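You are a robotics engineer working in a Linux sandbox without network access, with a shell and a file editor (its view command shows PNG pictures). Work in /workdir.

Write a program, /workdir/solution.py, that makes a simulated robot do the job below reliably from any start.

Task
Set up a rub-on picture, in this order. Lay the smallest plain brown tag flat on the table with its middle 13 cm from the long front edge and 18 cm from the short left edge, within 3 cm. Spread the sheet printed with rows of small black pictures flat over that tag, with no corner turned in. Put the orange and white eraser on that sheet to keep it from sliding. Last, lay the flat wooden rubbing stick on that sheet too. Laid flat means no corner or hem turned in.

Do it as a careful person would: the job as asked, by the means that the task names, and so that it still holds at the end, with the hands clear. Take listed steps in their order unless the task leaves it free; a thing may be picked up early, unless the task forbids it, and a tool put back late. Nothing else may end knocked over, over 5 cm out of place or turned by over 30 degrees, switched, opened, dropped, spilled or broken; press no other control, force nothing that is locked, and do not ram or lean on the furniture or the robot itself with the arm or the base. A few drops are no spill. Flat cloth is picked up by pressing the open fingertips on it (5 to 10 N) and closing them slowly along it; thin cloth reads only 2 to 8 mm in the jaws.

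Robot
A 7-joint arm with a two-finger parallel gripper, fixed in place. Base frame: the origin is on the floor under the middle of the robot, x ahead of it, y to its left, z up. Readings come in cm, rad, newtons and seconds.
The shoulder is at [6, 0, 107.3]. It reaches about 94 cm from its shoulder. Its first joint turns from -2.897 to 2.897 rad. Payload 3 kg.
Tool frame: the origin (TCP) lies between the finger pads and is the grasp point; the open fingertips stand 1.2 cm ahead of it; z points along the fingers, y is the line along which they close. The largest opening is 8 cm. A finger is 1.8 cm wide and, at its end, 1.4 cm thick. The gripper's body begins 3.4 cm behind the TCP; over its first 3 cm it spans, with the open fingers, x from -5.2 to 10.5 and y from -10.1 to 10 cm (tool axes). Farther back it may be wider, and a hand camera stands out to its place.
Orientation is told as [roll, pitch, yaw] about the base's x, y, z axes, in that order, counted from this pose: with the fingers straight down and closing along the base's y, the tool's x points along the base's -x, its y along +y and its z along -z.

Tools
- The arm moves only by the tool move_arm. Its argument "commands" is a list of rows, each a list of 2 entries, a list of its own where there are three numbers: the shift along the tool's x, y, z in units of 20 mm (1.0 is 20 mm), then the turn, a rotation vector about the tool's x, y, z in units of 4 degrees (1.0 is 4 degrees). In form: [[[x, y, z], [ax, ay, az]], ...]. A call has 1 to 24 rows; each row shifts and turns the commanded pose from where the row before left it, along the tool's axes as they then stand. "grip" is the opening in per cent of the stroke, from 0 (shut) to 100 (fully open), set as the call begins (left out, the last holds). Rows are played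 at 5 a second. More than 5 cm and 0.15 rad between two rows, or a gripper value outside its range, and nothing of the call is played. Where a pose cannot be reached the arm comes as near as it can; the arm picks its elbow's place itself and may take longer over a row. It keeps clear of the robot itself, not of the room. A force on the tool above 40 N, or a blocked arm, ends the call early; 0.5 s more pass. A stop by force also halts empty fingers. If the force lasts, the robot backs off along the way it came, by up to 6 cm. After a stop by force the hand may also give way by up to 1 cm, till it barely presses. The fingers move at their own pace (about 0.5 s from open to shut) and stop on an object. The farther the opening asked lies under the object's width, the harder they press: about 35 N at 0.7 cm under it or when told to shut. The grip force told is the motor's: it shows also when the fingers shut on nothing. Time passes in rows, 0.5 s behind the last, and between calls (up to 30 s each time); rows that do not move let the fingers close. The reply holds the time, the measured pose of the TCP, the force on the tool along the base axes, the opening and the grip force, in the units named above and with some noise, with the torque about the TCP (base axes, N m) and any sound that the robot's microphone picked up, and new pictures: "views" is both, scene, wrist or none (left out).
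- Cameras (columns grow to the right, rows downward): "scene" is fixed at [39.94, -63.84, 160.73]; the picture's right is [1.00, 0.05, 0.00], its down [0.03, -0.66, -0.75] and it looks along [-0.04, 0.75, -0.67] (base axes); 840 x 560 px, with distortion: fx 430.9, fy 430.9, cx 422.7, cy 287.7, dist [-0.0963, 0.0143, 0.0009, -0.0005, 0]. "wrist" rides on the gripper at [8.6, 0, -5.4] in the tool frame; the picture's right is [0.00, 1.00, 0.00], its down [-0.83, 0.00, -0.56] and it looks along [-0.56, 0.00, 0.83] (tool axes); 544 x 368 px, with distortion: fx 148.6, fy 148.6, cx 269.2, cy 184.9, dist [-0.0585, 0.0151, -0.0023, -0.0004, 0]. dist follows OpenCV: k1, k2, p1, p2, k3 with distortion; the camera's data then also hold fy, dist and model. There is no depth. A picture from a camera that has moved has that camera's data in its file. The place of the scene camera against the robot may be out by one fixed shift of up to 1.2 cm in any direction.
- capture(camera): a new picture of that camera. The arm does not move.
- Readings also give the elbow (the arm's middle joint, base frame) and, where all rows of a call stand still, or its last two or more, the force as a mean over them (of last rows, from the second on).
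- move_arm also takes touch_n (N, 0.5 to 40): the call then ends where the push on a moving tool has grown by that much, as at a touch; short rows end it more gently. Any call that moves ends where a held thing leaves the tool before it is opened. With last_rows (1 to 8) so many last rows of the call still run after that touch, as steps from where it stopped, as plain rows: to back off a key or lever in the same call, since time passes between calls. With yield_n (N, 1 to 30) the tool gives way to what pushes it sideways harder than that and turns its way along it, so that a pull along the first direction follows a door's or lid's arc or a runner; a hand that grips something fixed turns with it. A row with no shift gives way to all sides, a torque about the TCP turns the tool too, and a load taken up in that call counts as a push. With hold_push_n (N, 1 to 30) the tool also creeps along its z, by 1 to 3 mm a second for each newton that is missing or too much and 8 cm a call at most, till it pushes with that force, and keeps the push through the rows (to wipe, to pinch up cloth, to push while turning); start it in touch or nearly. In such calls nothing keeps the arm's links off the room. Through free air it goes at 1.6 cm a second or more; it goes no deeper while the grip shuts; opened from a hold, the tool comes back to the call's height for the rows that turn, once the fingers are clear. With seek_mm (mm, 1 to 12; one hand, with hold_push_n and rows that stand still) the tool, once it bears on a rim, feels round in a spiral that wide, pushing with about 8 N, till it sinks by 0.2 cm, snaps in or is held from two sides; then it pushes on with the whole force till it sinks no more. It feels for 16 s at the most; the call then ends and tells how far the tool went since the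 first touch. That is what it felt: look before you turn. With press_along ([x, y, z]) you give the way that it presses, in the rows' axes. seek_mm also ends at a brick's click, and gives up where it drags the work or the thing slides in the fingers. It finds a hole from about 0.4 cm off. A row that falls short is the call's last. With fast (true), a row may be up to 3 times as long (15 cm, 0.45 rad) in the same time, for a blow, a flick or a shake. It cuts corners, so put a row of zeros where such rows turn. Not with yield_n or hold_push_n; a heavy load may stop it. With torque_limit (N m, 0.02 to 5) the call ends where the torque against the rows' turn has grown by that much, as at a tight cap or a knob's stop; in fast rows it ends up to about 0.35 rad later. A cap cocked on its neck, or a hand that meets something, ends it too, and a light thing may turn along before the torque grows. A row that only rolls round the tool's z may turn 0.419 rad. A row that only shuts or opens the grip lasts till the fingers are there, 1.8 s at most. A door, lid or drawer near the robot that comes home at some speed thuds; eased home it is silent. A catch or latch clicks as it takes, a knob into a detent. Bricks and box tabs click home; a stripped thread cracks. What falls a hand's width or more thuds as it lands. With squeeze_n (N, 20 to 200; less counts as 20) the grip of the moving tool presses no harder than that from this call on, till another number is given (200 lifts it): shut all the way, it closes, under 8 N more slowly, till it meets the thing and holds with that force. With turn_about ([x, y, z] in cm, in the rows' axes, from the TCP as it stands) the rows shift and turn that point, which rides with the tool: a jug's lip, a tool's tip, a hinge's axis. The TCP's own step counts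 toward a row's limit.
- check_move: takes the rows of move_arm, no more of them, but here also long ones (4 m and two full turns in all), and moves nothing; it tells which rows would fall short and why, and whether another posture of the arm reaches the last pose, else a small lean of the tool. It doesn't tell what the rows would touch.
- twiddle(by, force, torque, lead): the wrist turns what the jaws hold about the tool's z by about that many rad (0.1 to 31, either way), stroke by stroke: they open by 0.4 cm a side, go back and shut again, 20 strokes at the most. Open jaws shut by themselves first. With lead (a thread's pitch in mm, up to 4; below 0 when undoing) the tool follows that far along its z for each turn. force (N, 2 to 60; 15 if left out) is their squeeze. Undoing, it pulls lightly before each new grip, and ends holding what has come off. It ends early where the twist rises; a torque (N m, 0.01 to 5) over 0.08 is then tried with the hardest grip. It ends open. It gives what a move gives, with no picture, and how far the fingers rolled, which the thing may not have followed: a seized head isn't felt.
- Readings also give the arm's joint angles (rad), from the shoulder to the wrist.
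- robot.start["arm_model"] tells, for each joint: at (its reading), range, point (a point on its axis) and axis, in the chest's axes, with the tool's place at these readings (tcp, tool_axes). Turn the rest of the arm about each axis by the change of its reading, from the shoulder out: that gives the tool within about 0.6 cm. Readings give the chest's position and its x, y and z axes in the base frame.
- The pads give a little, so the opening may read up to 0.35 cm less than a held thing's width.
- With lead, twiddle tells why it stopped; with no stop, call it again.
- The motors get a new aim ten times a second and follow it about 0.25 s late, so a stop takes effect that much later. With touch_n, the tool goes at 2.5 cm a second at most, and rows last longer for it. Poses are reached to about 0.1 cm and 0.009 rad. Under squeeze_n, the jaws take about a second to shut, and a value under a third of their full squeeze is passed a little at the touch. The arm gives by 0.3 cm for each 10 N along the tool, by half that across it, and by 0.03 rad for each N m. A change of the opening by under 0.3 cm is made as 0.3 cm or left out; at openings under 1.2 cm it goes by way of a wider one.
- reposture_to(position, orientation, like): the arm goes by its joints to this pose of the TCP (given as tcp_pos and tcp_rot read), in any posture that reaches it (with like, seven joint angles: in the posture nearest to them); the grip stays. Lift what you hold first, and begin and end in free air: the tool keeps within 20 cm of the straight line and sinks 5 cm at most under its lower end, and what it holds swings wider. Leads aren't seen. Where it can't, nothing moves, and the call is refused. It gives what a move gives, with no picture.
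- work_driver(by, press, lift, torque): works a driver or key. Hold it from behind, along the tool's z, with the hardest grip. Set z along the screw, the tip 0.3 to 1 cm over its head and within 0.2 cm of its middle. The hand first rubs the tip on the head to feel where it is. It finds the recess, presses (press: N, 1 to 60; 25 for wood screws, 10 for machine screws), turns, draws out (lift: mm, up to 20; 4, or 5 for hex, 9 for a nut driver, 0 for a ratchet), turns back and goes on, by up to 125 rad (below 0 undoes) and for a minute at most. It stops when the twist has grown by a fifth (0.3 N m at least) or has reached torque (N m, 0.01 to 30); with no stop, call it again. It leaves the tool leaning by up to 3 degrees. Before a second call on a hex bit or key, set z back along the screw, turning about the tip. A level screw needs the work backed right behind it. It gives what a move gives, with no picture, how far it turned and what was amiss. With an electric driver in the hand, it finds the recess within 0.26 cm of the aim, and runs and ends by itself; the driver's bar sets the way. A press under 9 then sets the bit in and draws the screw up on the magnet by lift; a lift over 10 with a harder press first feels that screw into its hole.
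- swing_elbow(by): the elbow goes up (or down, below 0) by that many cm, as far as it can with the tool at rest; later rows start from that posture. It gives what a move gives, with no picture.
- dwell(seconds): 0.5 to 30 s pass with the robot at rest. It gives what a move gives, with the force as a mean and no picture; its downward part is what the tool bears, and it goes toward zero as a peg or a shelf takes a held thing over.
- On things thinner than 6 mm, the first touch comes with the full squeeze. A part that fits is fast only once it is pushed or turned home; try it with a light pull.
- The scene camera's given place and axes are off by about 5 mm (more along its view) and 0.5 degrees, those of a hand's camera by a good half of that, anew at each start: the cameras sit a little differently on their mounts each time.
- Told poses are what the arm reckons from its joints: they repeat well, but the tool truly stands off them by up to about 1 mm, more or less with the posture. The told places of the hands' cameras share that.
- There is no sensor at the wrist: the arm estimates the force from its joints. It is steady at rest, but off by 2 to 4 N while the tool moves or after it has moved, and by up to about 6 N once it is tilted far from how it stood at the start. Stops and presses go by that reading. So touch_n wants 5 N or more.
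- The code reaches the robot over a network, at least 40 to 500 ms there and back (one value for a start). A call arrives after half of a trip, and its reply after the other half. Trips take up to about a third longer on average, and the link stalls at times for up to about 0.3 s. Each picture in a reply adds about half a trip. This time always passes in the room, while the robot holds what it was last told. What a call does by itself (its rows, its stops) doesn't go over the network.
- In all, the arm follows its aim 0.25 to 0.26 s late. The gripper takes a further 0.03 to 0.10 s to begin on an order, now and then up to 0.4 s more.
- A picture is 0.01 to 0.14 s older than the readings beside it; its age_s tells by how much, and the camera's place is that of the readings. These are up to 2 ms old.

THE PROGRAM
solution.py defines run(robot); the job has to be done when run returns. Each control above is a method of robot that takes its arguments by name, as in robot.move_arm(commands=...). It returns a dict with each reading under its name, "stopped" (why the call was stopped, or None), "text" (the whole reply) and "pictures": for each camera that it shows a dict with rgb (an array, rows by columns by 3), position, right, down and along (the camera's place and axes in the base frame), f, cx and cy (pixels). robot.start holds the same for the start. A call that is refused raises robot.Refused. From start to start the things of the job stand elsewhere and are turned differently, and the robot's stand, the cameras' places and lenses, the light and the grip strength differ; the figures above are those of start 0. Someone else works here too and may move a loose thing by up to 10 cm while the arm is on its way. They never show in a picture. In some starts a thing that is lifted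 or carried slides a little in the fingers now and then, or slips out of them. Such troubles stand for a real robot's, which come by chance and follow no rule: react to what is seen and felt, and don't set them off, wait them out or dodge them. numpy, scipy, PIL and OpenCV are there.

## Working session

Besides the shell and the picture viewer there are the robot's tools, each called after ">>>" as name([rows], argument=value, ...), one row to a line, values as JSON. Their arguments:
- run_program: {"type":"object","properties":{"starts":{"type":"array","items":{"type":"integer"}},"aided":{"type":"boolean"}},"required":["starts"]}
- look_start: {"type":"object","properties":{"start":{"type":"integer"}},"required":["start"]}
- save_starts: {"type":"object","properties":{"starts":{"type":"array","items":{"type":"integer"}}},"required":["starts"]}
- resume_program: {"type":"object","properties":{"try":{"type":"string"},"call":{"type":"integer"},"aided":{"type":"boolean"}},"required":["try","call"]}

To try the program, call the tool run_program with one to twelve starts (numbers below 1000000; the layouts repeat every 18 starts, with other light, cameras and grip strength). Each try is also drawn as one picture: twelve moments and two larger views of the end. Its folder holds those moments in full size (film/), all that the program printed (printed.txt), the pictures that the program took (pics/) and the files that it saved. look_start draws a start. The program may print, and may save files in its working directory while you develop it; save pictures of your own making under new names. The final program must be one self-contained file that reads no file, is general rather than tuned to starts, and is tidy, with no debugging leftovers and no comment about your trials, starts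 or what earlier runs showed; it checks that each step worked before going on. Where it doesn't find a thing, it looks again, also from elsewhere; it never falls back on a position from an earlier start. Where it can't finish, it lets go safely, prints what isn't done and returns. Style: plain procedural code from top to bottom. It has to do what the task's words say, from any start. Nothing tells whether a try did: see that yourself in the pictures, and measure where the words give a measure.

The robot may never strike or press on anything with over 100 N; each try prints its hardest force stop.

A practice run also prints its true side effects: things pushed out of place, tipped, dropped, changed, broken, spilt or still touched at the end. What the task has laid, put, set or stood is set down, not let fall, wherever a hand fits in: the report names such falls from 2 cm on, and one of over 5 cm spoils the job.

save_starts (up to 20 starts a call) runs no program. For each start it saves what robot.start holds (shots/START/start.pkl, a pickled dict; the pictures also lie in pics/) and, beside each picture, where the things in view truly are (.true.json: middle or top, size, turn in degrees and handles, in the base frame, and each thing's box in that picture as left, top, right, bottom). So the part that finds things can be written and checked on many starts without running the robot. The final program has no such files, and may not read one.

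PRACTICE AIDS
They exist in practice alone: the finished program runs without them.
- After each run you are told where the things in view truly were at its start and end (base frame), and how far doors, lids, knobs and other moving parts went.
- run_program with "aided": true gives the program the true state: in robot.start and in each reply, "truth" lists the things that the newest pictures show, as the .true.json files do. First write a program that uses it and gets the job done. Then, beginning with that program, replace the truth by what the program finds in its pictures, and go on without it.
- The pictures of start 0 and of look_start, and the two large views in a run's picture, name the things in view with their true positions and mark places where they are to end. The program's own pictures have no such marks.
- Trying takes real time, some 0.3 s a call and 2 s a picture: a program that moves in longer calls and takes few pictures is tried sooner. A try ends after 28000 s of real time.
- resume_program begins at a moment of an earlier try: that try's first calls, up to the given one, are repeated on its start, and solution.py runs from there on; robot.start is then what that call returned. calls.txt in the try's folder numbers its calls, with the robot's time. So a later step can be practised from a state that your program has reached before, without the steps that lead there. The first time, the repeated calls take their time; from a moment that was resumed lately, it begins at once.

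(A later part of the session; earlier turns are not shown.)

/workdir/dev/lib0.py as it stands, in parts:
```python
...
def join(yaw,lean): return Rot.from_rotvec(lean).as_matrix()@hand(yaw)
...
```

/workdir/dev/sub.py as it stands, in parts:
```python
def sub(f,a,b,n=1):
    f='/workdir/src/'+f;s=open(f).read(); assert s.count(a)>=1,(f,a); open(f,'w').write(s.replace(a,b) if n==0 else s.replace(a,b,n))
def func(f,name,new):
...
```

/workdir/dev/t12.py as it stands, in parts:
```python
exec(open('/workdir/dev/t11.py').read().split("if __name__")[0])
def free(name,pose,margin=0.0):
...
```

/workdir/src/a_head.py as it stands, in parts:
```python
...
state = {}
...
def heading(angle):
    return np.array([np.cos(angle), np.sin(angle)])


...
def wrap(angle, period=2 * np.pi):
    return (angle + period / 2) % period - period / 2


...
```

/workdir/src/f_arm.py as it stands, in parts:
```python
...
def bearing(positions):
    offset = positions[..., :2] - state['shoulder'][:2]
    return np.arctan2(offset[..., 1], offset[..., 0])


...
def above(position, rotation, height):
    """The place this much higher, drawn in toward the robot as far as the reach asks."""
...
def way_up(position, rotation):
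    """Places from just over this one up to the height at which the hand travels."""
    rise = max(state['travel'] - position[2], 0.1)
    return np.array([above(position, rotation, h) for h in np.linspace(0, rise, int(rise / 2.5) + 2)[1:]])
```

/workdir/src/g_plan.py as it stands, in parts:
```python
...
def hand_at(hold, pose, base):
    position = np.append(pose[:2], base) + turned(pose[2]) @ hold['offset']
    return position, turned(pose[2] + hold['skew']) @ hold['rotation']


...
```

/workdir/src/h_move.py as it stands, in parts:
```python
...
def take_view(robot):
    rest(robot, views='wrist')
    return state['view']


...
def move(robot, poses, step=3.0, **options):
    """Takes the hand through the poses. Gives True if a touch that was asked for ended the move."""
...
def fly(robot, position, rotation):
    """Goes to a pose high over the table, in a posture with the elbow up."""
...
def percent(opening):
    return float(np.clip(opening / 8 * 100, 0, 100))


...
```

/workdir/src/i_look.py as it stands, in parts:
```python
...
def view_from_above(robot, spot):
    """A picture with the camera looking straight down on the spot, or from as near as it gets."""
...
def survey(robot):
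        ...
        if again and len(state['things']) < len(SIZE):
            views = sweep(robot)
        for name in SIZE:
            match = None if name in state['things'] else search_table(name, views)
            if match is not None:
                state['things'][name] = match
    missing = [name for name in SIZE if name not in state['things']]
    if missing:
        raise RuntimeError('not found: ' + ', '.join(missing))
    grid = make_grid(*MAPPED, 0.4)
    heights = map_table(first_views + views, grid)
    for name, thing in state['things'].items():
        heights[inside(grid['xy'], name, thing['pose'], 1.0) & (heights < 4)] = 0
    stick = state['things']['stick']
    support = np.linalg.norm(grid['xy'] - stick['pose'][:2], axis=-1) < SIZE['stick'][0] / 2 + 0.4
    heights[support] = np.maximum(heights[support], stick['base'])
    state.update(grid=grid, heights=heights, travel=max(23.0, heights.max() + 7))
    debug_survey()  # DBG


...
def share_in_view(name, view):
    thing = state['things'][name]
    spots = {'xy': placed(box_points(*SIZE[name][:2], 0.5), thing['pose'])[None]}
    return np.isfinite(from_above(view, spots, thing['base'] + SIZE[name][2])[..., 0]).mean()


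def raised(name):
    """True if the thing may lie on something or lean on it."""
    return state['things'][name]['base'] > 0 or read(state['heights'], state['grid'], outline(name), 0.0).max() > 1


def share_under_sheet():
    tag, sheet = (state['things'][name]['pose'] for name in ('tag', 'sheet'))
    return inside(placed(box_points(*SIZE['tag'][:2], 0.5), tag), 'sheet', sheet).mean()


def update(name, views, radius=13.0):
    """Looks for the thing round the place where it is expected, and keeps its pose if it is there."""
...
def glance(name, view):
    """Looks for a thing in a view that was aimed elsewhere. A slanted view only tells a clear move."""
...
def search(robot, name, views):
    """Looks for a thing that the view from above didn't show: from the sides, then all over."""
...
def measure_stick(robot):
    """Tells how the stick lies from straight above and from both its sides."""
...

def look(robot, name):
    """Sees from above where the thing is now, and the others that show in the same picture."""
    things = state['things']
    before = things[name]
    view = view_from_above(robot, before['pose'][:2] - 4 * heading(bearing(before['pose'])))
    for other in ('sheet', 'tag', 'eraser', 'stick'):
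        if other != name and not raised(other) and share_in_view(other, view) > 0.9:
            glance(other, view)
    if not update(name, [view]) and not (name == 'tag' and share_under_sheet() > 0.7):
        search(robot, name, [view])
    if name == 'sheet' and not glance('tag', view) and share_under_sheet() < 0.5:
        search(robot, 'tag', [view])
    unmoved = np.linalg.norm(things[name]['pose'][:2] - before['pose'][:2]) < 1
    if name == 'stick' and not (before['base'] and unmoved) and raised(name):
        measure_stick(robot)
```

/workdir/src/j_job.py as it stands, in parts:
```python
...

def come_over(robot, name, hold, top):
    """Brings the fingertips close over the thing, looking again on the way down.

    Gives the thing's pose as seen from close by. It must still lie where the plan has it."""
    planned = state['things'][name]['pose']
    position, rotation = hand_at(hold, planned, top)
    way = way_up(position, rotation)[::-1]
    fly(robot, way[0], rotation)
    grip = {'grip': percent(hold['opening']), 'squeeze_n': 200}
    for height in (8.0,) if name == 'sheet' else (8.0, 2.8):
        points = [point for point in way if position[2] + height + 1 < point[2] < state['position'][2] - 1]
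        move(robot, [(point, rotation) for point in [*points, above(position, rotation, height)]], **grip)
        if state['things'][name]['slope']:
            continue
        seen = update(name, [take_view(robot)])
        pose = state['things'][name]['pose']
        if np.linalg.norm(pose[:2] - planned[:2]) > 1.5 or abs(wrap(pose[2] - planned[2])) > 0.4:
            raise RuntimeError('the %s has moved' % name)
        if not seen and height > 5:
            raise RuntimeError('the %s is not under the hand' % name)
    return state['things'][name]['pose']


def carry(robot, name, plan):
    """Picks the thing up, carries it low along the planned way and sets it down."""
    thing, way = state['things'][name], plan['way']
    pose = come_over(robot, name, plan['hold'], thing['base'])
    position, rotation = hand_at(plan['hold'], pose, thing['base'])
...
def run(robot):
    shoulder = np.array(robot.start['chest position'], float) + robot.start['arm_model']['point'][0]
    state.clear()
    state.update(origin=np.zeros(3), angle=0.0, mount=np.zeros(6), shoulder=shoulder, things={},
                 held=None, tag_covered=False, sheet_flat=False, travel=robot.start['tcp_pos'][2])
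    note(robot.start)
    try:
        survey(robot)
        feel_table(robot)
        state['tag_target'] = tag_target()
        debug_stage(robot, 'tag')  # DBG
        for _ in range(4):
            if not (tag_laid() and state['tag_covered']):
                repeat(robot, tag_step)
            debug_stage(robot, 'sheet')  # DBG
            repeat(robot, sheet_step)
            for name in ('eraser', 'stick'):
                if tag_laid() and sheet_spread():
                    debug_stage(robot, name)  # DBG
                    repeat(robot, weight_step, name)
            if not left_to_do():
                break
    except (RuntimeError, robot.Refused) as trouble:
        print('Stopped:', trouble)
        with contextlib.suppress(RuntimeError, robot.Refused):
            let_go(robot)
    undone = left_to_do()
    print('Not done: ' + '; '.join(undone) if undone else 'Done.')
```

```bash
cd /workdir; cat src/e_map.py src/f_arm.py src/h_move.py
```

```text
# ---------------------------------------------------------------- what else is on the table

def looks_wooden(image):
    light, red, yellow = np.moveaxis(image, -1, 0)
    return (red > -0.1) & (red < 0.22) & (red + yellow > -0.17) & (light > -0.8)


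def map_table(views, grid):
    """How high things stand on the table: 0 where it is bare.

    Space is empty wherever some view sees through it to the bare top or to a wide flat thing.
    What is left stands well above a low thing, so it counts in full only round the places where
    every view finds the top hidden."""
    images = np.array([blur(from_above(view, grid, 0.0), 0.6) for view in views])
    usual = middle_value(images)
    on_table = (grid['xy'] > 0.5).all(-1) & np.isfinite(usual[..., 0])
    bare = looks_wooden(usual) & on_table
    covered = cv2.morphologyEx(np.uint8(~bare & on_table), cv2.MORPH_OPEN, disc(1))
    seen = np.isfinite(images[..., 0]) & on_table
    agrees = (np.abs(images - usual) < (0.45, 0.08, 0.1)).all(-1)
    steady = np.uint8(agrees.sum(0) >= np.maximum(0.6 * seen.sum(0), 2))
    steady = cv2.morphologyEx(steady, cv2.MORPH_CLOSE, disc(2))
    flat = cv2.morphologyEx(covered & steady, cv2.MORPH_OPEN, disc(3.5 / grid['step'])) > 0
    clear = np.float32([cv2.erode(np.uint8(bare & looks_wooden(image) | flat & agree), disc(1))
                        for image, agree in zip(images, agrees)])
    differs = np.where(seen, np.float32(~agrees), np.nan)
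    hull = np.zeros(bare.shape, np.float32)
    solid, tall = covered > 0, np.zeros(bare.shape, np.uint8)
    for level in np.arange(0.5, 20, 0.5):
        behind = [camera[:2] + (grid['xy'][solid] - camera[:2]) * camera[2] / (camera[2] - level)
                  for camera in (view['position'] for view in views)]
        if level >= 7:
            hidden = np.array([read(image, grid, points) for image, points in zip(differs, behind)])
            tall[solid] |= (hidden > 0.5).sum(0) >= np.maximum(0.75 * np.isfinite(hidden).sum(0), 3)
        solid[solid] = np.max([read(image, grid, points, 0.0) for image, points in zip(clear, behind)], 0) < 0.99
        hull[solid] = level
    tall = cv2.dilate(cv2.morphologyEx(tall, cv2.MORPH_OPEN, disc(1)), disc(1.5 / grid['step'])) > 0
    return np.where(tall, hull, np.clip(hull - 1.5, 0.3, 3.3)) * covered


# ---------------------------------------------------------------- the arm's shape and reach

def bearing(positions):
    offset = positions[..., :2] - state['shoulder'][:2]
    return np.arctan2(offset[..., 1], offset[..., 0])


def attitude(yaw, tilt=0.0, toward=0.0):
    """The hand turned by yaw, its fingers then tilted from straight down toward a direction."""
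    lean = np.cross(-UP, np.append(heading(toward), 0)) * tilt
    return Rotation.from_rotvec(lean).as_matrix() @ turned(yaw) @ FINGERS_DOWN


def yaw_and_lean(positions, rotation):
    """The hand's yaw, counted the way its last joint gets there, and its lean as a rotation vector."""
    axis = np.cross(-UP, rotation[:, 2])
    size = np.linalg.norm(axis)
    lean = axis / max(size, 1e-9) * np.arctan2(size, -rotation[2, 2])
    upright = Rotation.from_rotvec(-lean).as_matrix() @ rotation
    middle = bearing(positions) + YAW_MIDDLE
    return middle + wrap(angle_of(-upright[:, 0]) - middle), lean


def wrist_of(positions, rotation):
    """Where the wrist is, from the shoulder, with the arm stretched toward these tool places."""
    fingers = rotation[:, 2]
    flange = positions - WRIST_BEHIND * fingers - state['shoulder']
    outward = flange - (flange @ fingers)[..., None] * fingers
    return flange - WRIST_ASIDE * outward / np.linalg.norm(outward, axis=-1, keepdims=True)


def spare_reach(positions, rotation):
    return ARM_LENGTH - np.linalg.norm(wrist_of(positions, rotation), axis=-1)


@functools.cache
def body_points():
    ring = 5.0 * heading(np.arange(20) * np.pi / 10).T
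    return np.vstack([lattice(*box, step=2.0) for box in BODY_BOXES]
                     + [np.column_stack([ring, np.full(len(ring), -back)]) for back in (11, 14, 17)])


@functools.cache
def finger_points(opening):
    return np.vstack([lattice(*box, step=2.0) for box in finger_boxes(opening)])


def fingertip(rotation, opening):
    """The middle of the fingers' lowest points, from the TCP."""
    points = finger_points(opening) @ rotation.T
    return points[points[:, 2] < points[:, 2].min() + 0.1].mean(0)


def outline(name):
    return placed(box_rim(*SIZE[name][:2]), state['things'][name]['pose'])


def occupied(leave_out):
    """Heights on the map, with the things of the job drawn in where they lie now."""
    heights = state['heights'].copy()
    for name, thing in state['things'].items():
        if name not in leave_out:
            cells = inside(state['grid']['xy'], name, thing['pose'], 0.1)
            heights[cells] = np.maximum(heights[cells], thing['base'] + max(SIZE[name][2], 0.05))
    return heights


def surroundings(name, pose):
    """Heights round the thing at this pose. Once it is on the sheet, the sheet counts as bare."""
    on_it = inside(pose[:2], 'sheet', state['things']['sheet']['pose'])
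    return occupied([name, 'sheet', 'tag'] if on_it else [name])


def bare_room(taken):
    """For each cell, how far it is from the taken cells and from the table's edges."""
    free = ~taken & (state['grid']['xy'] > 1).all(-1)
    return cv2.distanceTransform(np.uint8(free), cv2.DIST_L2, 5) * state['grid']['step']


def free_space(name, base):
    """For each level, how far each cell is from whatever stands higher than the base."""
    heights = occupied([name])
    heights[heights < base + 0.7] = -1
    return np.array([cv2.distanceTransform(np.uint8(heights + 0.6 < level), cv2.DIST_L2, 5)
                     for level in np.arange(0, state['travel'], LEVEL)]) * state['grid']['step']


def room(space, positions, rotation, points):
    """How much room the hand's points and the forearm have at these places; -1 out of reach."""
    positions = np.atleast_2d(positions)
    wrist = wrist_of(positions, rotation)
    ball = lattice((-1, 1), (-1, 1), (-1, 0), step=1.0)
    ball = WRIST_RADIUS * ball / np.maximum(np.linalg.norm(ball, axis=1, keepdims=True), 1)
    parts = [positions[:, None] + points @ rotation.T]
    parts += [(state['shoulder'] + share * wrist)[:, None] + ball for share in (1.0, 0.92, 0.84)]
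    grid = state['grid']
    cells = (np.float32(np.concatenate(parts, 1)) - np.float32([*grid['low'], 0])) / np.float32([grid['step']] * 2 + [LEVEL])
    column, row, level = (np.clip(cells[..., k] + 0.5, 0, size - 1).astype(np.int16)
                          for k, size in enumerate(space.shape[::-1]))
    yaw = yaw_and_lean(positions, rotation)[0] - bearing(positions)
    reached = (spare_reach(positions, rotation) > 0) & (np.abs(yaw - YAW_MIDDLE) < YAW_SPAN)
    return np.where(reached, np.minimum(space[level, row, column].min(1), 20), -1)


def above(position, rotation, height):
    """The place this much higher, drawn in toward the robot as far as the reach asks."""
    point = position + height * UP
    inward = -np.append(heading(bearing(position)), 0)
    for _ in range(3):
        point = point + inward * max(0.1 - spare_reach(point, rotation), 0)
    return point


def way_up(position, rotation):
    """Places from just over this one up to the height at which the hand travels."""
    rise = max(state['travel'] - position[2], 0.1)
    return np.array([above(position, rotation, h) for h in np.linspace(0, rise, int(rise / 2.5) + 2)[1:]])


# ---------------------------------------------------------------- moving

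def note(reply):
    """Takes the hand's pose and opening from a reply, and its picture if it has one."""
    position = np.array(reply['tcp_pos'], float)
    rotation = Rotation.from_euler('xyz', reply['tcp_rot']).as_matrix() @ FINGERS_DOWN
    back = turned(-state['angle'])
    state['position'], state['rotation'] = back @ (position - state['origin']), back @ rotation
    state['opening'], state['squeeze'] = reply['gripper_width'], reply['finger_force']
    if 'wrist' in (reply.get('pictures') or {}):
        state['view'] = make_view(reply['pictures']['wrist'], position, rotation, state['opening'])
        remount(state['view'], state['mount'])
        move_view(state['view'], state['origin'], state['angle'])
    debug_reply(reply)  # DBG
    return reply


def rest(robot, rows=1, **options):
    return note(robot.move_arm(commands=[[[0, 0, 0], [0, 0, 0]]] * rows, **options))


def take_view(robot):
    rest(robot, views='wrist')
    return state['view']


def in_steps(poses, step, turn=0.1):
    """The way from the hand's pose through these, cut into even steps that are no longer than given."""
    poses = [(state['position'], state['rotation']), *poses]
    knots = np.array([[*position, *np.append(*yaw_and_lean(position, rotation))] for position, rotation in poses])
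    parts = np.diff(knots, axis=0)
    effort = np.maximum(np.linalg.norm(parts[:, :3], axis=1) / step, np.linalg.norm(parts[:, 3:], axis=1) / turn)
    done = np.append(0, np.cumsum(effort + 1e-9))
    marks = np.linspace(0, done[-1], int(done[-1]) + 2)[1:]
    steps = np.column_stack([np.interp(marks, done, column) for column in knots.T])
    return [(row[:3], Rotation.from_rotvec(row[4:]).as_matrix() @ attitude(row[3])) for row in steps]


def move(robot, poses, step=3.0, **options):
    """Takes the hand through the poses. Gives True if a touch that was asked for ended the move."""
    steps = in_steps(poses, step)
    pressing = 'hold_push_n' in options
    for first in range(0, len(steps), 24):
        rows, (position, rotation) = [], (state['position'], state['rotation'])
        for next_position, next_rotation in steps[first:first + 24]:
            shift = (next_position - position) * (1, 1, not pressing)
            turn = Rotation.from_matrix(rotation.T @ next_rotation).as_rotvec()
            rows.append([(rotation.T @ shift / 2).tolist(), (np.degrees(turn) / 4).tolist()])
            position, rotation = next_position, next_rotation
        reply = note(robot.move_arm(commands=rows, **options))
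        if reply['stopped'] and 'touch_n' in options:
            return True
        if reply['stopped']:
            raise RuntimeError('a move was stopped: ' + reply['stopped'])
        if np.linalg.norm((state['position'] - position) * (1, 1, not pressing)) > 1.2:
            raise RuntimeError('the arm fell short of a pose')
    return False


def rise(robot):
    if state['position'][2] < state['travel'] - 1:
        move(robot, [(point, state['rotation']) for point in way_up(state['position'], state['rotation'])])


def fly(robot, position, rotation):
    """Goes to a pose high over the table, in a posture with the elbow up."""
    rise(robot)
    turn = turned(state['angle'])
    direction, yaw = bearing(position), yaw_and_lean(position, rotation)[0]
    like = [wrap(direction + state['angle']), 0.2, 0.0, 1.8, 0.0, 1.0, direction - yaw]
    try:
        note(robot.reposture_to(position=(turn @ position + state['origin']).tolist(),
                                orientation=Rotation.from_matrix(turn @ rotation @ FINGERS_DOWN).as_euler('xyz').tolist(),
                                like=[float(angle) for angle in like]))
    except robot.Refused:
        move(robot, [(position, rotation)])
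    if np.linalg.norm(state['position'] - position) > 1.5:
        raise RuntimeError('the arm did not get to a pose over the table')


def touch_down(robot, position, rotation, clear=0.0):
    """Lowers the hand till it touches, which is expected at this pose."""
    if state['position'][2] > position[2] + clear + 0.8:
        move(robot, [(position + (clear + 0.8) * UP, rotation)], step=1.0, touch_n=8)
    for force in (5, 7):
        touched = move(robot, [(position - 1.5 * UP, rotation)], step=0.2, touch_n=force)
        if not touched:
            raise RuntimeError('no touch where the surface should be')
        if state['position'][2] < position[2] + 0.7:
            return
    raise RuntimeError('the hand came down on something')


def percent(opening):
    return float(np.clip(opening / 8 * 100, 0, 100))


def let_go(robot):
    """Sets down whatever the hand holds, right where it is, and takes the hand up."""
    name = state['held']
    if name is not None and still_held():
        below = state['position'] * (1, 1, 0) + 0.5 * UP
        move(robot, [(below, state['rotation'])], step=0.25, touch_n=6)
        move(robot, [(state['position'] + 0.1 * UP, state['rotation'])])
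    if name is not None:
        rest(robot, 3, grip=percent(SIZE[name][1] + RELEASE), squeeze_n=200)
        state['things'][name]['pose'] = np.append(state['position'][:2], state['things'][name]['pose'][2])
        state['held'] = None
    rise(robot)


def still_held():
    width = SIZE[state['held']][1]
    return -0.45 < state['opening'] - width < 0.6 and state['squeeze'] > 5
```

```bash
cd /workdir; cat src/g_plan.py src/z_debug.py dev/build.py dev/sub.py
```

```text
# ---------------------------------------------------------------- planning

def make_hold(spot, rotation, opening, cost=0.0, skew=0.0):
    """A way to put the fingertips on a spot, told in the thing's own axes."""
    return {'offset': np.append(spot, 0) - fingertip(rotation, opening), 'rotation': rotation, 'skew': skew,
            'opening': opening, 'cost': cost, 'points': np.vstack([finger_points(opening), body_points()])}


def hand_at(hold, pose, base):
    position = np.append(pose[:2], base) + turned(pose[2]) @ hold['offset']
    return position, turned(pose[2] + hold['skew']) @ hold['rotation']


def stays_off_table(hold):
    return (body_points() @ hold['rotation'].T)[:, 2].min() + hold['offset'][2] > 1.3


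def room_to_reach(space, hold, pose, base):
    """The least room on the way down to the thing."""
    position, rotation = hand_at(hold, pose, base)
    at_thing = room(space, position, rotation, hold['points'])[0]
    if at_thing < LEAST_ROOM:
        return at_thing
    return min(at_thing, room(space, way_up(position, rotation), rotation, hold['points']).min())


def tightness(spare):
    return 2.0 * np.maximum(3.0 - spare, 0)


def grips(name):
    """Ways to take the thing across its width, the more natural ones at a lower cost.

    A thing that leans on something is taken near its low end."""
    slope = state['things'][name]['slope']
    places = -np.sign(slope) * np.array([3.0, 4.0]) if slope else GRIP[name]['along']
    holds = [make_hold((along, 0), attitude(yaw, np.radians(tilt)), min(GRIP[name]['opening'] + abs(skew) / 30, 8.0),
                       abs(tilt) / 8 + abs(skew) * SIZE[name][1] / 22 + 0.6 * abs(along), np.radians(skew))
             for along in places for skew in GRIP[name]['skews']
             for yaw in (0, np.pi) for tilt in range(-36, 37, 9)]
    return [hold for hold in holds if stays_off_table(hold)]


def usable_grips(name, pose, base, space, holds):
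    """The grips that the hand can get to, as (cost, grip), best first.

    A grip is uneven if a fingertip lands on something else: it may ride over a thin thing's edge."""
    covered = np.float32(surroundings(name, pose) > 0)
    found = []
    for hold in holds:
        spare = room_to_reach(space, hold, pose, base)
        if spare >= LEAST_ROOM:
            position, rotation = hand_at(hold, pose, base)
            middle = np.append((position + fingertip(rotation, hold['opening']))[:2], pose[2] + hold['skew'])
            tips = box_points(2.2, hold['opening'] + 3.2, 0.5)
            landing = placed(tips[np.abs(tips[:, 1]) > SIZE[name][1] / 2 + 0.4], middle)
            uneven = base < 0.5 and read(covered, state['grid'], landing, 0.0).max() > 0.5
            found.append((hold['cost'] + tightness(spare) + uneven * GRIP[name]['fuss'], dict(hold, uneven=uneven)))
    return sorted(found, key=lambda entry: entry[0])


def route_grid(start):
    """A grid of 1 cm over the mapped table that has the start on a cell."""
    grid = make_grid(np.mod(start[:2], 1), np.array(MAPPED[1]) - 8, 1.0)
    return grid, grid['xy'].reshape(-1, 2)


def cheapest_ways(cost, grid, end):
    """From every cell: the cost of the cheapest way to the end, and the next cell on it."""
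    index = np.arange(len(cost)).reshape(grid['xy'].shape[:2])
    pairs = [(index[:, :-1], index[:, 1:], 1), (index[:-1], index[1:], 1),
             (index[:-1, :-1], index[1:, 1:], 2 ** 0.5), (index[:-1, 1:], index[1:, :-1], 2 ** 0.5)]
    first, second = (np.concatenate([pair[k].ravel() for pair in pairs]) for k in (0, 1))
    weight = np.concatenate([(cost[a] + cost[b]).ravel() * length / 2 for a, b, length in pairs])
    open_ = np.isfinite(weight)
    graph = sparse.csr_matrix((weight[open_], (first[open_], second[open_])), shape=(len(cost),) * 2)
    return csgraph.dijkstra(graph, directed=False, indices=nearest_cell(grid, end), return_predecessors=True)


def nearest_cell(grid, point):
    return int(np.argmin(np.linalg.norm(grid['xy'] - point[:2], axis=-1)))


def follow(next_cell, cell):
    """The cells on the cheapest way from this one to the end."""
    way = [cell]
    for _ in range(len(next_cell)):
        if next_cell[way[-1]] < 0:
            break
        way.append(next_cell[way[-1]])
    return np.array(way + [way[-1]] * (len(way) == 1))


def smoothed(points, end):
    middle = ndimage.gaussian_filter1d(points, 1.2, axis=0, mode='nearest')[1:-1]
    return np.vstack([points[0], middle, end[:2]])


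def trespass(name, heights, cells, angles):
    """How much of the thing's outline is over other things or the table's edge at these places."""
    covered = np.float32((heights > 0) | (state['grid']['xy'] < 0.5).any(-1))
    covered = covered + cv2.GaussianBlur(covered, (0, 0), 0.8 / state['grid']['step'])
    rim = box_rim(*SIZE[name][:2])[::2] @ (1, 1j) * np.exp(1j * np.reshape(angles, (-1, 1)))
    return read(covered, state['grid'], cells[:, None] + np.stack([rim.real, rim.imag], -1), 2.0).sum(1)


def carry_way(name, hold, start, base, target, space):
    """Poses (x, y, angle, height) of the held thing from start to target, or None.

    It goes close over the bare table wherever it can, and turns where there is room."""
    length, width, _ = SIZE[name]
    underside = box_points(length, width, 1.5)
    load = (np.column_stack([underside, np.zeros(len(underside))]) - hold['offset']) @ hold['rotation']
    points = np.vstack([finger_points(width), body_points(), load])
    grid, cells = route_grid(start)
    places = np.column_stack([cells, np.zeros(len(cells))])
    heights = np.array([CARRY_LOW, max(CARRY_HIGH, base + 1.0)])
    others = surroundings(name, target)

    def cost_and_height(angles, which):
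        hands = [[hand_at(hold, np.array([0, 0, angle]), height) for angle in angles] for height in heights]
        spare = np.min([[room(space, places[which] + offset, rotation, points) for offset, rotation in row]
                        for row in hands], axis=1)
        cost = np.where(spare >= LEAST_ROOM, tightness(spare) + [[1], [HIGH_COST]], np.inf)
        over_things = np.mean([trespass(name, others, cells[which], angle) for angle in angles], axis=0)
        return cost.min(0) + 0.2 * over_things, heights[cost.argmin(0)]

    legs = []
    for end in (start, target):
        cost, height = cost_and_height([end[2]], slice(None))
        cost[nearest_cell(grid, end)] = 1
        legs.append((end, height, *cheapest_ways(cost, grid, end)))
    total = 1.1 * legs[0][2] + legs[1][2]
    best = np.argsort(total)[:min(400, np.isfinite(total).sum())]
    if len(best) == 0:
        return None
    turn = wrap(target[2] - start[2])
    cost, turning_height = cost_and_height(start[2] + np.linspace(0, turn, int(abs(turn) / 0.15) + 2), best)
    if not np.isfinite(cost).any():
        return None
    choice = np.argmin(total[best] + 3 * cost)
    halves = []
    for end, height, _, next_cell in legs:
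        route = follow(next_cell, best[choice])
        levels = np.append(turning_height[choice], height[route[1:]])
        halves.append(np.column_stack([smoothed(cells[route], end), np.full(len(route), end[2]), levels]))
    way = np.vstack([halves[0][::-1], halves[1]])
    way[0, 3] = max(way[0, 3], base + 1.0)
    stretch = np.maximum(way[:-1, 3], way[1:, 3])
    return np.array([[*pose[:3], height] for k, height in enumerate(stretch) for pose in way[k:k + 2]])


def plan_carry(name, targets):
    """How to take the thing to the first of the target poses that it can get to, or None."""
    pose, base = state['things'][name]['pose'], state['things'][name]['base']
    space = free_space(name, 0.0)
    options = usable_grips(name, pose, base, free_space(name, base), grips(name))
    released = np.vstack([finger_points(SIZE[name][1] + RELEASE), body_points()])
    searches = 0
    for cost, hold in options:
        held = dict(hold, skew=0.0, points=released)
        for target in targets:
            if searches < 8 and room_to_reach(space, held, target, 0.0) >= LEAST_ROOM:
                searches += 1
                way = carry_way(name, held, pose + (0, 0, hold['skew']), base, target, space)
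                if way is not None:
                    return {'hold': hold, 'held': held, 'way': way, 'cost': cost}
    return None


def slide_way(name, start, end, leave_out):
    """Poses of a thing that slides from start to end, as clear of other things as it can be."""
    heights = occupied([name, *leave_out])
    from_tall = cv2.distanceTransform(np.uint8(heights < 4), cv2.DIST_L2, 5) * state['grid']['step']
    grid, cells = route_grid(start)
    turn = wrap(end[2] - start[2])
    to_go = np.linalg.norm(cells - end[:2], axis=1)
    angles = end[2] - turn * np.minimum(to_go / max(np.linalg.norm(end[:2] - start[:2]), 1), 1)
    distance = np.linalg.norm(np.vstack([start[:2], cells]) - state['shoulder'][:2], axis=1)
    cost = (1 + 2 * trespass(name, heights, cells, angles) + np.maximum(12 - read(from_tall, state['grid'], cells), 0)
            + 100 * np.maximum(distance[1:] - max(distance[0], ARM_LENGTH), 0))
    way = smoothed(cells[follow(cheapest_ways(cost, grid, end)[1], nearest_cell(grid, start))], end)
    return np.column_stack([way, np.linspace(start[2], start[2] + turn, len(way))])


def has_room(space, hold, way, base):
    """True if the hand can come down, go along with the thing and rise again."""
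    return (all(room(space, *hand_at(hold, pose, base), hold['points'])[0] >= LEAST_ROOM for pose in way)
            and all(room_to_reach(space, hold, way[k], base) >= LEAST_ROOM for k in (0, -1)))


def height_under(name, poses, margin):
    """For each pose: the greatest height on the map within the thing's outline, grown by the margin."""
    face = box_points(SIZE[name][0] + 2 * margin, SIZE[name][1] + 2 * margin, 0.8)
    return np.array([read(state['heights'], state['grid'], placed(face, pose), 9.0).max() for pose in poses])


def gaps_along(name, way):
    """For each pose on the way: the least gap between the thing and the others or an edge."""
    spare = bare_room(occupied([name]) > 0)
    return np.array([read(spare, state['grid'], placed(box_rim(*SIZE[name][:2]), pose), 0.0).min() for pose in way])


def clear_length(name, way):
    """How many poses of the way the thing gets through before it would brush against another."""
    gaps = gaps_along(name, way)
    return int(np.argmax(np.append(gaps, -1) < min(DRAG_GAP, gaps[0] - 0.2)))


def way_inward(name, past_narrows):
    """The clear part of the way toward the tag's spot, as far as to where a grip is easy.

    With past_narrows it is empty unless it also leads through the narrow part."""
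    pose, space = state['things'][name]['pose'], free_space(name, 0.0)
    way = slide_way(name, pose, np.append(GOAL, pose[2]), [])
    narrow = np.flatnonzero(height_under(name, way, 2.5) > 0.1) if past_narrows else []
    first, end = max([4, *narrow]), clear_length(name, way)
    holds = [hold for hold in grips(name) if hold['cost'] < EASY_GRIP - 1]
    for count in range(first, end, 2):
        options = usable_grips(name, way[count], 0.0, space, holds)
        if options and options[0][0] < EASY_GRIP - 1:
            return way[:min(count + 2, end)]
    return way[:end if end > first or not past_narrows else 0]


def way_aside(name, cost_now):
    """A short, straight, clear way to where the thing is easiest to grip; empty if that gains little."""
    pose, space, holds = state['things'][name]['pose'], free_space(name, 0.0), grips(name)
    best, least = [], cost_now
    for shift in lattice((-12, 12), (-12, 12), step=3.0):
        length = np.linalg.norm(shift)
        way = np.linspace(pose, pose + np.append(shift, 0), int(length) + 1)
        if 0 < length <= 12 and clear_length(name, way) == len(way):
            effort = 1 + 0.2 * length + max(4 - gaps_along(name, way[-1:])[0], 0)
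            options = usable_grips(name, way[-1], 0.0, space, [hold for hold in holds if hold['cost'] + effort < least])
            if options and options[0][0] + effort < least:
                best, least = way, options[0][0] + effort
    return best


def plan_drag(name, way):
    """How to draw the thing along the way, or its first part, with shut fingertips; or None."""
    if len(way) < 3 or state['things'][name]['base'] > 0.5:
        return None
    length, width, thickness = SIZE[name]
    pose, space = way[0], free_space(name, 0.0)
    shifts = np.column_stack([way[:, :2] - pose[:2], np.zeros(len(way))])
    along, aside = length / 2 - 0.9, max(width / 2 - 1.0, 0)
    spots = lattice((-along, along), (-aside, aside), step=2.1)
    spots = np.column_stack([spots, np.zeros(len(spots))])[np.abs(spots[:, 1]) + spots[:, 0] < along + 1]
    leans = [(0, 0)] + [(tilt, veer) for tilt in range(6, 43, 6) for veer in (-20, 0, 20, 40)]
    best, most = None, -np.inf
    for tilt, veer in leans:
        for yaw in np.radians(np.arange(0, 360, 12)):
            lean = attitude(yaw, np.radians(tilt), bearing(pose) - pose[2] + np.radians(veer))
            middle = make_hold((0, 0), lean, 0.0, tilt / 10)
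            if len(way) - middle['cost'] < most or not stays_off_table(middle):
                continue
            position, rotation = hand_at(middle, pose, thickness)
            usable = room(space, position + spots @ turned(pose[2]).T, rotation, middle['points']) >= LEAST_ROOM
            for spot in spots[usable]:
                hold = dict(middle, offset=middle['offset'] + spot)
                spare = room(space, hand_at(hold, pose, thickness)[0] + shifts, rotation, hold['points'])
                count = int(np.argmax(np.append(spare, -1) < LEAST_ROOM))
                worth = count - hold['cost'] - 0.15 * spot @ spot - tightness(spare[:max(count, 1)].min())
                if count > 2 and worth > most and has_room(space, hold, way[[0, count - 1]], thickness):
                    best, most = {'hold': hold, 'way': way[:count]}, worth
    return best


def plan_fetch(name, targets, stopover):
    """The next move toward having the thing at one of the targets: its kind and its plan.

    A thing that is hard to grip is first dragged to where that is easier. The tag is dragged past
    a cloth rather than carried over it. Nothing is dragged off a cloth or the sheet without need,
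    as these would come along. The stopover is a pose to grip the thing anew at, should the targets
    ask for an awkward grip."""
    plan = plan_carry(name, targets)
    if stopover is not None and (plan is None or plan['cost'] > 4):
        other = plan_carry(name, [stopover])
        if other is not None and (plan is None or other['cost'] < plan['cost'] - 2):
            plan = other
    pose, drag = state['things'][name]['pose'], None
    on_wood = height_under(name, [pose], -0.4)[0] < 0.2 and not inside(pose[:2], 'sheet', state['things']['sheet']['pose'])
    if plan is None:
        drag = (name == 'tag' and plan_drag(name, way_inward(name, True))
                or plan_drag(name, way_aside(name, np.inf)) or plan_drag(name, way_inward(name, False)))
    elif on_wood:
        if name == 'tag' and (plan['cost'] > EASY_GRIP or height_under(name, plan['way'], -0.6).max() > 0.2):
            drag = plan_drag(name, way_inward(name, True))
        if drag is None and name != 'eraser' and (plan['cost'] > EASY_GRIP or plan['hold']['uneven']):
            drag = plan_drag(name, way_aside(name, plan['cost']))
    if plan is None and drag is None:
        raise RuntimeError('there is no safe way to take the %s' % name)
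    return ('carry', plan) if drag is None else ('drag', drag)


def plan_sheet_slide(target, presses, opening=8.0):
    """The first of the presses (spot, yaw) with which the hand can slide the sheet to the target."""
    things = state['things']
    start = things['sheet']['pose']
    if np.linalg.norm(target[:2] - start[:2]) > 7:
        way = slide_way('sheet', start, target, ['tag'])
    else:
        way = np.linspace(start, np.append(target[:2], start[2] + wrap(target[2] - start[2])), 8)
    space = free_space('sheet', 0.0)
    tips = finger_points(opening)
    for spot, yaw in presses:
        for flip in (0, np.pi):
            hold = make_hold(spot, attitude(yaw + flip), opening)
            under = (tips[tips[:, 2] > 1] @ hold['rotation'].T)[:, :2] + spot
            if (not any(inside(placed(under, pose), 'tag', things['tag']['pose'], 0.3).any() for pose in way)
                    and has_room(space, hold, way, 0.0)):
                return {'hold': hold, 'way': way}
    return None


def sheet_poses(tag):
    """The sheet's pose in line before the tag's tip and its pose over the tag.

    Its own y axis points toward the tag."""
    before = SIZE['tag'][0] / 2 + SIZE['sheet'][1] / 2 + 1.5
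    return (np.append(placed((before, 0), tag), tag[2] + np.pi / 2), np.append(tag[:2], tag[2] + np.pi / 2))


def sheet_lane(points, margin):
    """Which points the sheet passes over on its way onto the tag."""
    start = state['things']['sheet']['pose']
    in_line, over = sheet_poses(state['tag_target'])
    turn = wrap(in_line[2] - start[2], np.pi)
    poses = np.vstack([np.linspace(start, np.append(in_line[:2], start[2] + turn), 12), np.linspace(in_line, over, 4)])
    return np.any([inside(points, 'sheet', pose, margin) for pose in poses], axis=0)


def parking_poses(name):
    """Bare places out of the sheet's way, the nearest first."""
    grid, pose = state['grid'], state['things'][name]['pose']
    spare = bare_room((occupied([name]) > 0) | sheet_lane(grid['xy'], 1.5))
    spots = grid['xy'][::5, ::5][spare[::5, ::5] > SIZE[name][0] / 2 + 0.8]
    detour = np.linalg.norm(spots - pose[:2], axis=1) + np.linalg.norm(spots - GOAL, axis=1)
    return [np.append(spot, angle) for spot in spots[np.argsort(detour)[:40]] for angle in across(pose[2], 0.0)]


def across(angle, direction):
    """The two angles square to the direction, the one nearer to this angle first."""
    return sorted((direction + np.pi / 2, direction - np.pi / 2), key=lambda option: abs(wrap(option - angle)))


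def debug_truth(name):
    t = state.get('truth', {}).get({'tag': 'small tag', 'eraser': 'eraser', 'stick': 'wooden rubbing stick', 'sheet': 'rub-on transfer sheet'}[name])
    if t is None:
        return None
    f = lambda p: turned(-state['angle']) @ (np.array(p) - state['origin'])
    if name == 'sheet':
        oc = np.array([f(c) for c in t['own_corners']])
        return np.append(oc.mean(0)[:2], angle_of(oc[3] - oc[0] + oc[2] - oc[1]))
    return np.append(f(t['centre'])[:2], np.radians(t['yaw'] + (90 if name == 'tag' else 0)) - state['angle'])


def debug_pose(p):
    return 'none' if p is None else '(%.1f %.1f %.0f)' % (p[0], p[1], np.degrees(wrap(p[2])))


def debug_reply(reply):
    import sys
    state['calls'] = state.get('calls', 0) + 1
    if state['calls'] > 600:
        raise SystemExit('call budget')
    if reply.get('truth'):
        state.setdefault('truth', {}).update({t['name']: t for t in reply['truth']})
    yaw, lean = yaw_and_lean(state['position'], state['rotation'])
    who = '<'.join(sys._getframe(k).f_code.co_name for k in (2, 3))
    debug_log('  #%d %s t%.1f p%s yaw%.0f tilt%.0f F%s w%.2f/%.0f q1 %.2f q7 %.2f %s %s' % (
        state['calls'] - 1, who, reply['time'], np.round(state['position'], 2).tolist(), np.degrees(yaw), np.degrees(np.linalg.norm(lean)),
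        reply['force'], reply['gripper_width'], reply['finger_force'], reply['joint angles'][0], reply['joint angles'][6], (reply['stopped'] or '')[:90],
        'OUT OF REACH' if 'out of reach' in reply['text'] else ''))


def debug_log(text):
    with open('log.txt', 'a') as f:
        f.write(text + '\n')


def debug_match(name, match):
    debug_log('    see %s %s b%.1f%s s%.2f truth %s' % (name, debug_pose(match['pose']), match['base'], ' slope%.2f' % match['slope'] if match['slope'] else '', match['score'], debug_pose(debug_truth(name))))


def debug_survey():
    debug_log('SURVEY origin %s angle %.2f mount %s %s tallest %.1f' % (np.round(state['origin'], 2), np.degrees(state['angle']), np.round(state['mount'][:3], 2), np.round(np.degrees(state['mount'][3:]), 2), state['heights'].max()))
    np.save('heights.npy', state['heights'].astype(np.float16))


def debug_plan(name, kind, plan):
    yaw, lean = yaw_and_lean(*hand_at(plan['hold'], plan['way'][0, :3], 0))
    debug_log('PLAN %s %s c%.1f off%s yaw%.0f tilt%.0f skew%.0f from %s to %s' % (name, kind, plan.get('cost', 0), np.round(plan['hold']['offset'][:2], 1), np.degrees(yaw), np.degrees(np.linalg.norm(lean)), np.degrees(plan['hold']['skew']), debug_pose(plan['way'][0]), debug_pose(plan['way'][-1])))


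def debug_sheet(overlap, aside, square):
    debug_log('SHEET overlap %.2f aside %.2f square %s covered %s' % (overlap, aside, square, state['tag_covered']))


def debug_mishap(mishap):
    debug_log('MISHAP %s' % mishap)
    print('mishap:', mishap)


RESUME = None


def debug_state():
    import pickle
    keep = {k: v for k, v in state.items() if k not in ('view', 'grid')}
    pickle.dump(keep, open('state%03d.pkl' % (state['calls'] - 1), 'wb'))
    debug_log('STATE %d' % (state['calls'] - 1))


def debug_resume(robot):
    import pickle
    if RESUME is None:
        return False
    state.update(pickle.load(open(RESUME, 'rb')), grid=make_grid(*MAPPED, 0.4))
    note(robot.start)
    return True


STAGES = {}


def debug_drop(robot, name, pose, height=None):
    """Staging: put the thing somewhere awkward."""
    for _ in range(5):
        look(robot, name)
        if np.linalg.norm(state['things'][name]['pose'][:2] - pose[:2]) < 3 and _:
            return
        try:
            if height is None:
                fetch(robot, name, [pose, pose + (0, 0, np.pi)])
            else:
                plan = plan_carry(name, [np.array([30, 13, 0.]), np.array([30, 13, np.pi])])
                thing = state['things'][name]
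                p = come_over(robot, name, plan['hold'], thing['base'])
                position, rotation = hand_at(plan['hold'], p, thing['base'])
                touch_down(robot, position, rotation, 0.2)
                rest(robot, 6, grip=0, squeeze_n=20)
                move(robot, [(state['position'] + 0.5 * UP, rotation)])
                move(robot, [(state['position'] + np.append(pose[:2] - p[:2], 0), turned(pose[2]) @ rotation)], step=2)
                rest(robot, 4, grip=40, squeeze_n=200)
                state['things'][name].update(base=0.0, pose=np.append(state['position'][:2], p[2]))
                rise(robot)
                return
        except RuntimeError as e:
            debug_log('staging: %s' % e)
            let_go(robot)


def debug_stage(robot, phase):
    if phase in STAGES:
        debug_log('STAGE %s' % phase)
        STAGES.pop(phase)(robot)
        debug_log('STAGED %s' % phase)


def debug_put(robot, name, pose):
    """Staging: let the thing go just over a place."""
    global touch_down
    if name == 'tag':
        repeat(robot, tag_step)
    real = touch_down
    for _ in range(4):
        look(robot, name)
        if np.linalg.norm(state['things'][name]['pose'][:2] - pose[:2]) < 3:
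            return
        count = [0]

        def fake(robot, position, rotation, clear=0.0):
            count[0] += 1
            if count[0] == 1:
                return real(robot, position, rotation, clear)
            move(robot, [(position + 0.5 * UP, rotation)])
        touch_down = fake
        try:
            carry(robot, name, plan_carry(name, [pose, pose + (0, 0, np.pi)]))
        except RuntimeError as e:
            debug_log('staging: %s' % e)
            let_go(robot)
        touch_down = real
import glob,sys
final=len(sys.argv)>1 and sys.argv[1]=='final'
s=''.join(open(f).read() for f in sorted(glob.glob('/workdir/src/[a-z]_*.py')) if not(final and 'z_debug' in f))
if final: s=''.join(l for l in s.splitlines(True) if '# DBG' not in l)
elif len(sys.argv)>1: s=s.replace('RESUME = None','RESUME = %r'%sys.argv[1])
open('/workdir/solution.py','w').write(s.rstrip()+'\n');compile(s,'s','exec');print(len(s.splitlines()),'lines')
def sub(f,a,b,n=1):
    f='/workdir/src/'+f;s=open(f).read(); assert s.count(a)>=1,(f,a); open(f,'w').write(s.replace(a,b) if n==0 else s.replace(a,b,n))
def func(f,name,new):
    import re
    f='/workdir/src/'+f;s=open(f).read()
    m=re.search(r'^def %s\(.*?(?=^\S|\Z)'%name,s.replace('def %s('%name,'def %s('%name),re.S|re.M)
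    i=s.index('def %s('%name) if not s.startswith('def %s('%name) else 0
    i=re.search(r'^def %s\('%name,s,re.M).start()
    m=re.search(r'\n\n+(?=\S)',s[i:]);j=i+m.start() if m else len(s.rstrip())
    if new: s=s[:i]+new.strip('\n')+s[j:]
    else: s=s[:i]+s[j:].lstrip('\n')
    open(f,'w').write(s)
```

```bash
cd /workdir; cat > /tmp/e1.py <<'EOF'
import sys
sys.path.insert(0,'/workdir/dev')
from sub import *
sub('i_look.py','''        raise RuntimeError('not found: ' + ', '.join(missing))
''','''        raise RuntimeError('not found: ' + ', '.join(missing))
    if state['things']['stick']['base'] > 0:
        with contextlib.suppress(RuntimeError):
            measure_stick(robot)
''')
func('i_look.py','look','''
def look(robot, name):
    """Sees from above where the thing is now, and the others that show in the same picture."""
    pose = state['things'][name]['pose']
    view = view_from_above(robot, pose[:2] - 4 * heading(bearing(pose)))
    for other in ('sheet', 'tag', 'eraser', 'stick'):
        if other != name and not raised(other) and share_in_view(other, view) > 0.9:
            glance(other, view)
    if not update(name, [view]) and not (name == 'tag' and share_under_sheet() > 0.7):
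        search(robot, name, [view])
    if name == 'sheet' and not glance('tag', view) and share_under_sheet() < 0.5:
        search(robot, 'tag', [view])
    if name == 'stick' and raised(name):
        measure_stick(robot)
''')
func('j_job.py','come_over','''
def come_over(robot, name, hold, top):
    """Brings the fingertips close over the thing, looking again on the way down.

    Gives the thing's pose as seen from close by. It must still lie where the plan has it. From
    close by the fingers hide part of it, so a move that the view from above has denied doesn't count."""
    things = state['things']
    planned = things[name]['pose']
    position, rotation = hand_at(hold, planned, top)
    way = way_up(position, rotation)[::-1]
    fly(robot, way[0], rotation)
    grip = {'grip': percent(hold['opening']), 'squeeze_n': 200}
    for height in (8.0,) if name == 'sheet' else (8.0, 2.8):
        points = [point for point in way if position[2] + height + 1 < point[2] < state['position'][2] - 1]
        move(robot, [(point, rotation) for point in [*points, above(position, rotation, height)]], **grip)
        before = things[name]
        if before['slope']:
            continue
        seen = update(name, [take_view(robot)])
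        change = things[name]['pose'] - planned
        if np.linalg.norm(change[:2]) > 1.5 or abs(wrap(change[2])) > 0.4 or (not seen and height > 5):
            if np.linalg.norm(planned[:2] - state['missed_at']) > 0.7:
                state['missed_at'] = planned[:2]
                raise RuntimeError('the %s is not where it was' % name)
            things[name] = before
    return things[name]['pose']
''')
sub('j_job.py',"held=None, tag_covered=False, sheet_flat=False, travel=robot.start['tcp_pos'][2])",
 "held=None, missed_at=np.inf, tag_covered=False, sheet_flat=False, travel=robot.start['tcp_pos'][2])")
EOF
python /tmp/e1.py; python dev/build.py; timeout 500 python dev/t12.py 0 0 all 2>&1 | tail -30
```

```text
1684 lines
0 [10.2 26.6]  | carry y90 t0 c0.3 s0 to 45 | carry y225 t0 c0.2 s0 to 0
1 [15.6 45.4]  | drag y174 t6 [14.6 22.4] g0.5/0.5 | carry y270 t0 c0.2 s0 to 0
2 [ 9.7 26.2]  | carry y90 t0 c0.2 s0 to 45 | carry y225 t0 c0.2 s0 to 0
3 [16.8 52.5]  | drag y150 t24 [14.8 22.5] g6.8/1.8 | carry y270 t0 c0.2 s0 to 0
4 [15.2 43.8]  | drag y162 t18 [14.6 21.8] g0.6/0.6 | carry y270 t0 c0.2 s0 to 0
5 [15.6 49.3]  | drag y162 t24 [14.6 22.3] g3.8/1.6 | carry y270 t0 c0.2 s0 to 0
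6 [13.9 33.6]  | drag y126 t0 [14.9 21.6] g1.9/1.7 | carry y270 t0 c0.2 s0 to 0
7 [16.1 50. ]  | drag y198 t18 [15.1 22. ] g4.4/1.6 | carry y270 t0 c0.2 s0 to 0
8 [14.6 29.7]  | carry y270 t0 c1.2 s0 to 0
9 [14.  48.5]  | drag y174 t6 [15.  22.5] g3.8/1.6 | carry y270 t0 c0.2 s0 to 0
10 [16.3 24.9]  | carry y270 t0 c0.2 s0 to 0
11 [14.5 46.5]  | drag y162 t24 [14.6 22.5] g2.0/1.7 | carry y270 t0 c0.2 s0 to 0
12 [14.9 39. ]  | drag y174 t6 [14.9 22. ] g0.9/0.9 | carry y270 t0 c0.2 s0 to 0
13 [ 9.8 27. ]  | carry y90 t0 c1.2 s0 to 45 | carry y225 t0 c0.2 s0 to 0
14 [13.1 42.5]  | drag y162 t24 [14.2 22.5] g2.0/1.7 | carry y270 t0 c0.2 s0 to 0
15 [16.1 48.4]  | drag y186 t12 [14.2 22.4] g2.8/1.4 | carry y270 t0 c0.2 s0 to 0
16 [14.6 56. ]  | drag y294 t30 [14.6 51. ] g5.4/5.4 | drag y174 t24 [14.6 22. ] g5.7/1.8 | carry y270 t0 c0.2 s0 to 0
17 [13.5 42.6]  | drag y162 t24 [14.6 22.6] g2.3/1.9 | carry y270 t0 c0.2 s0 to 0
```

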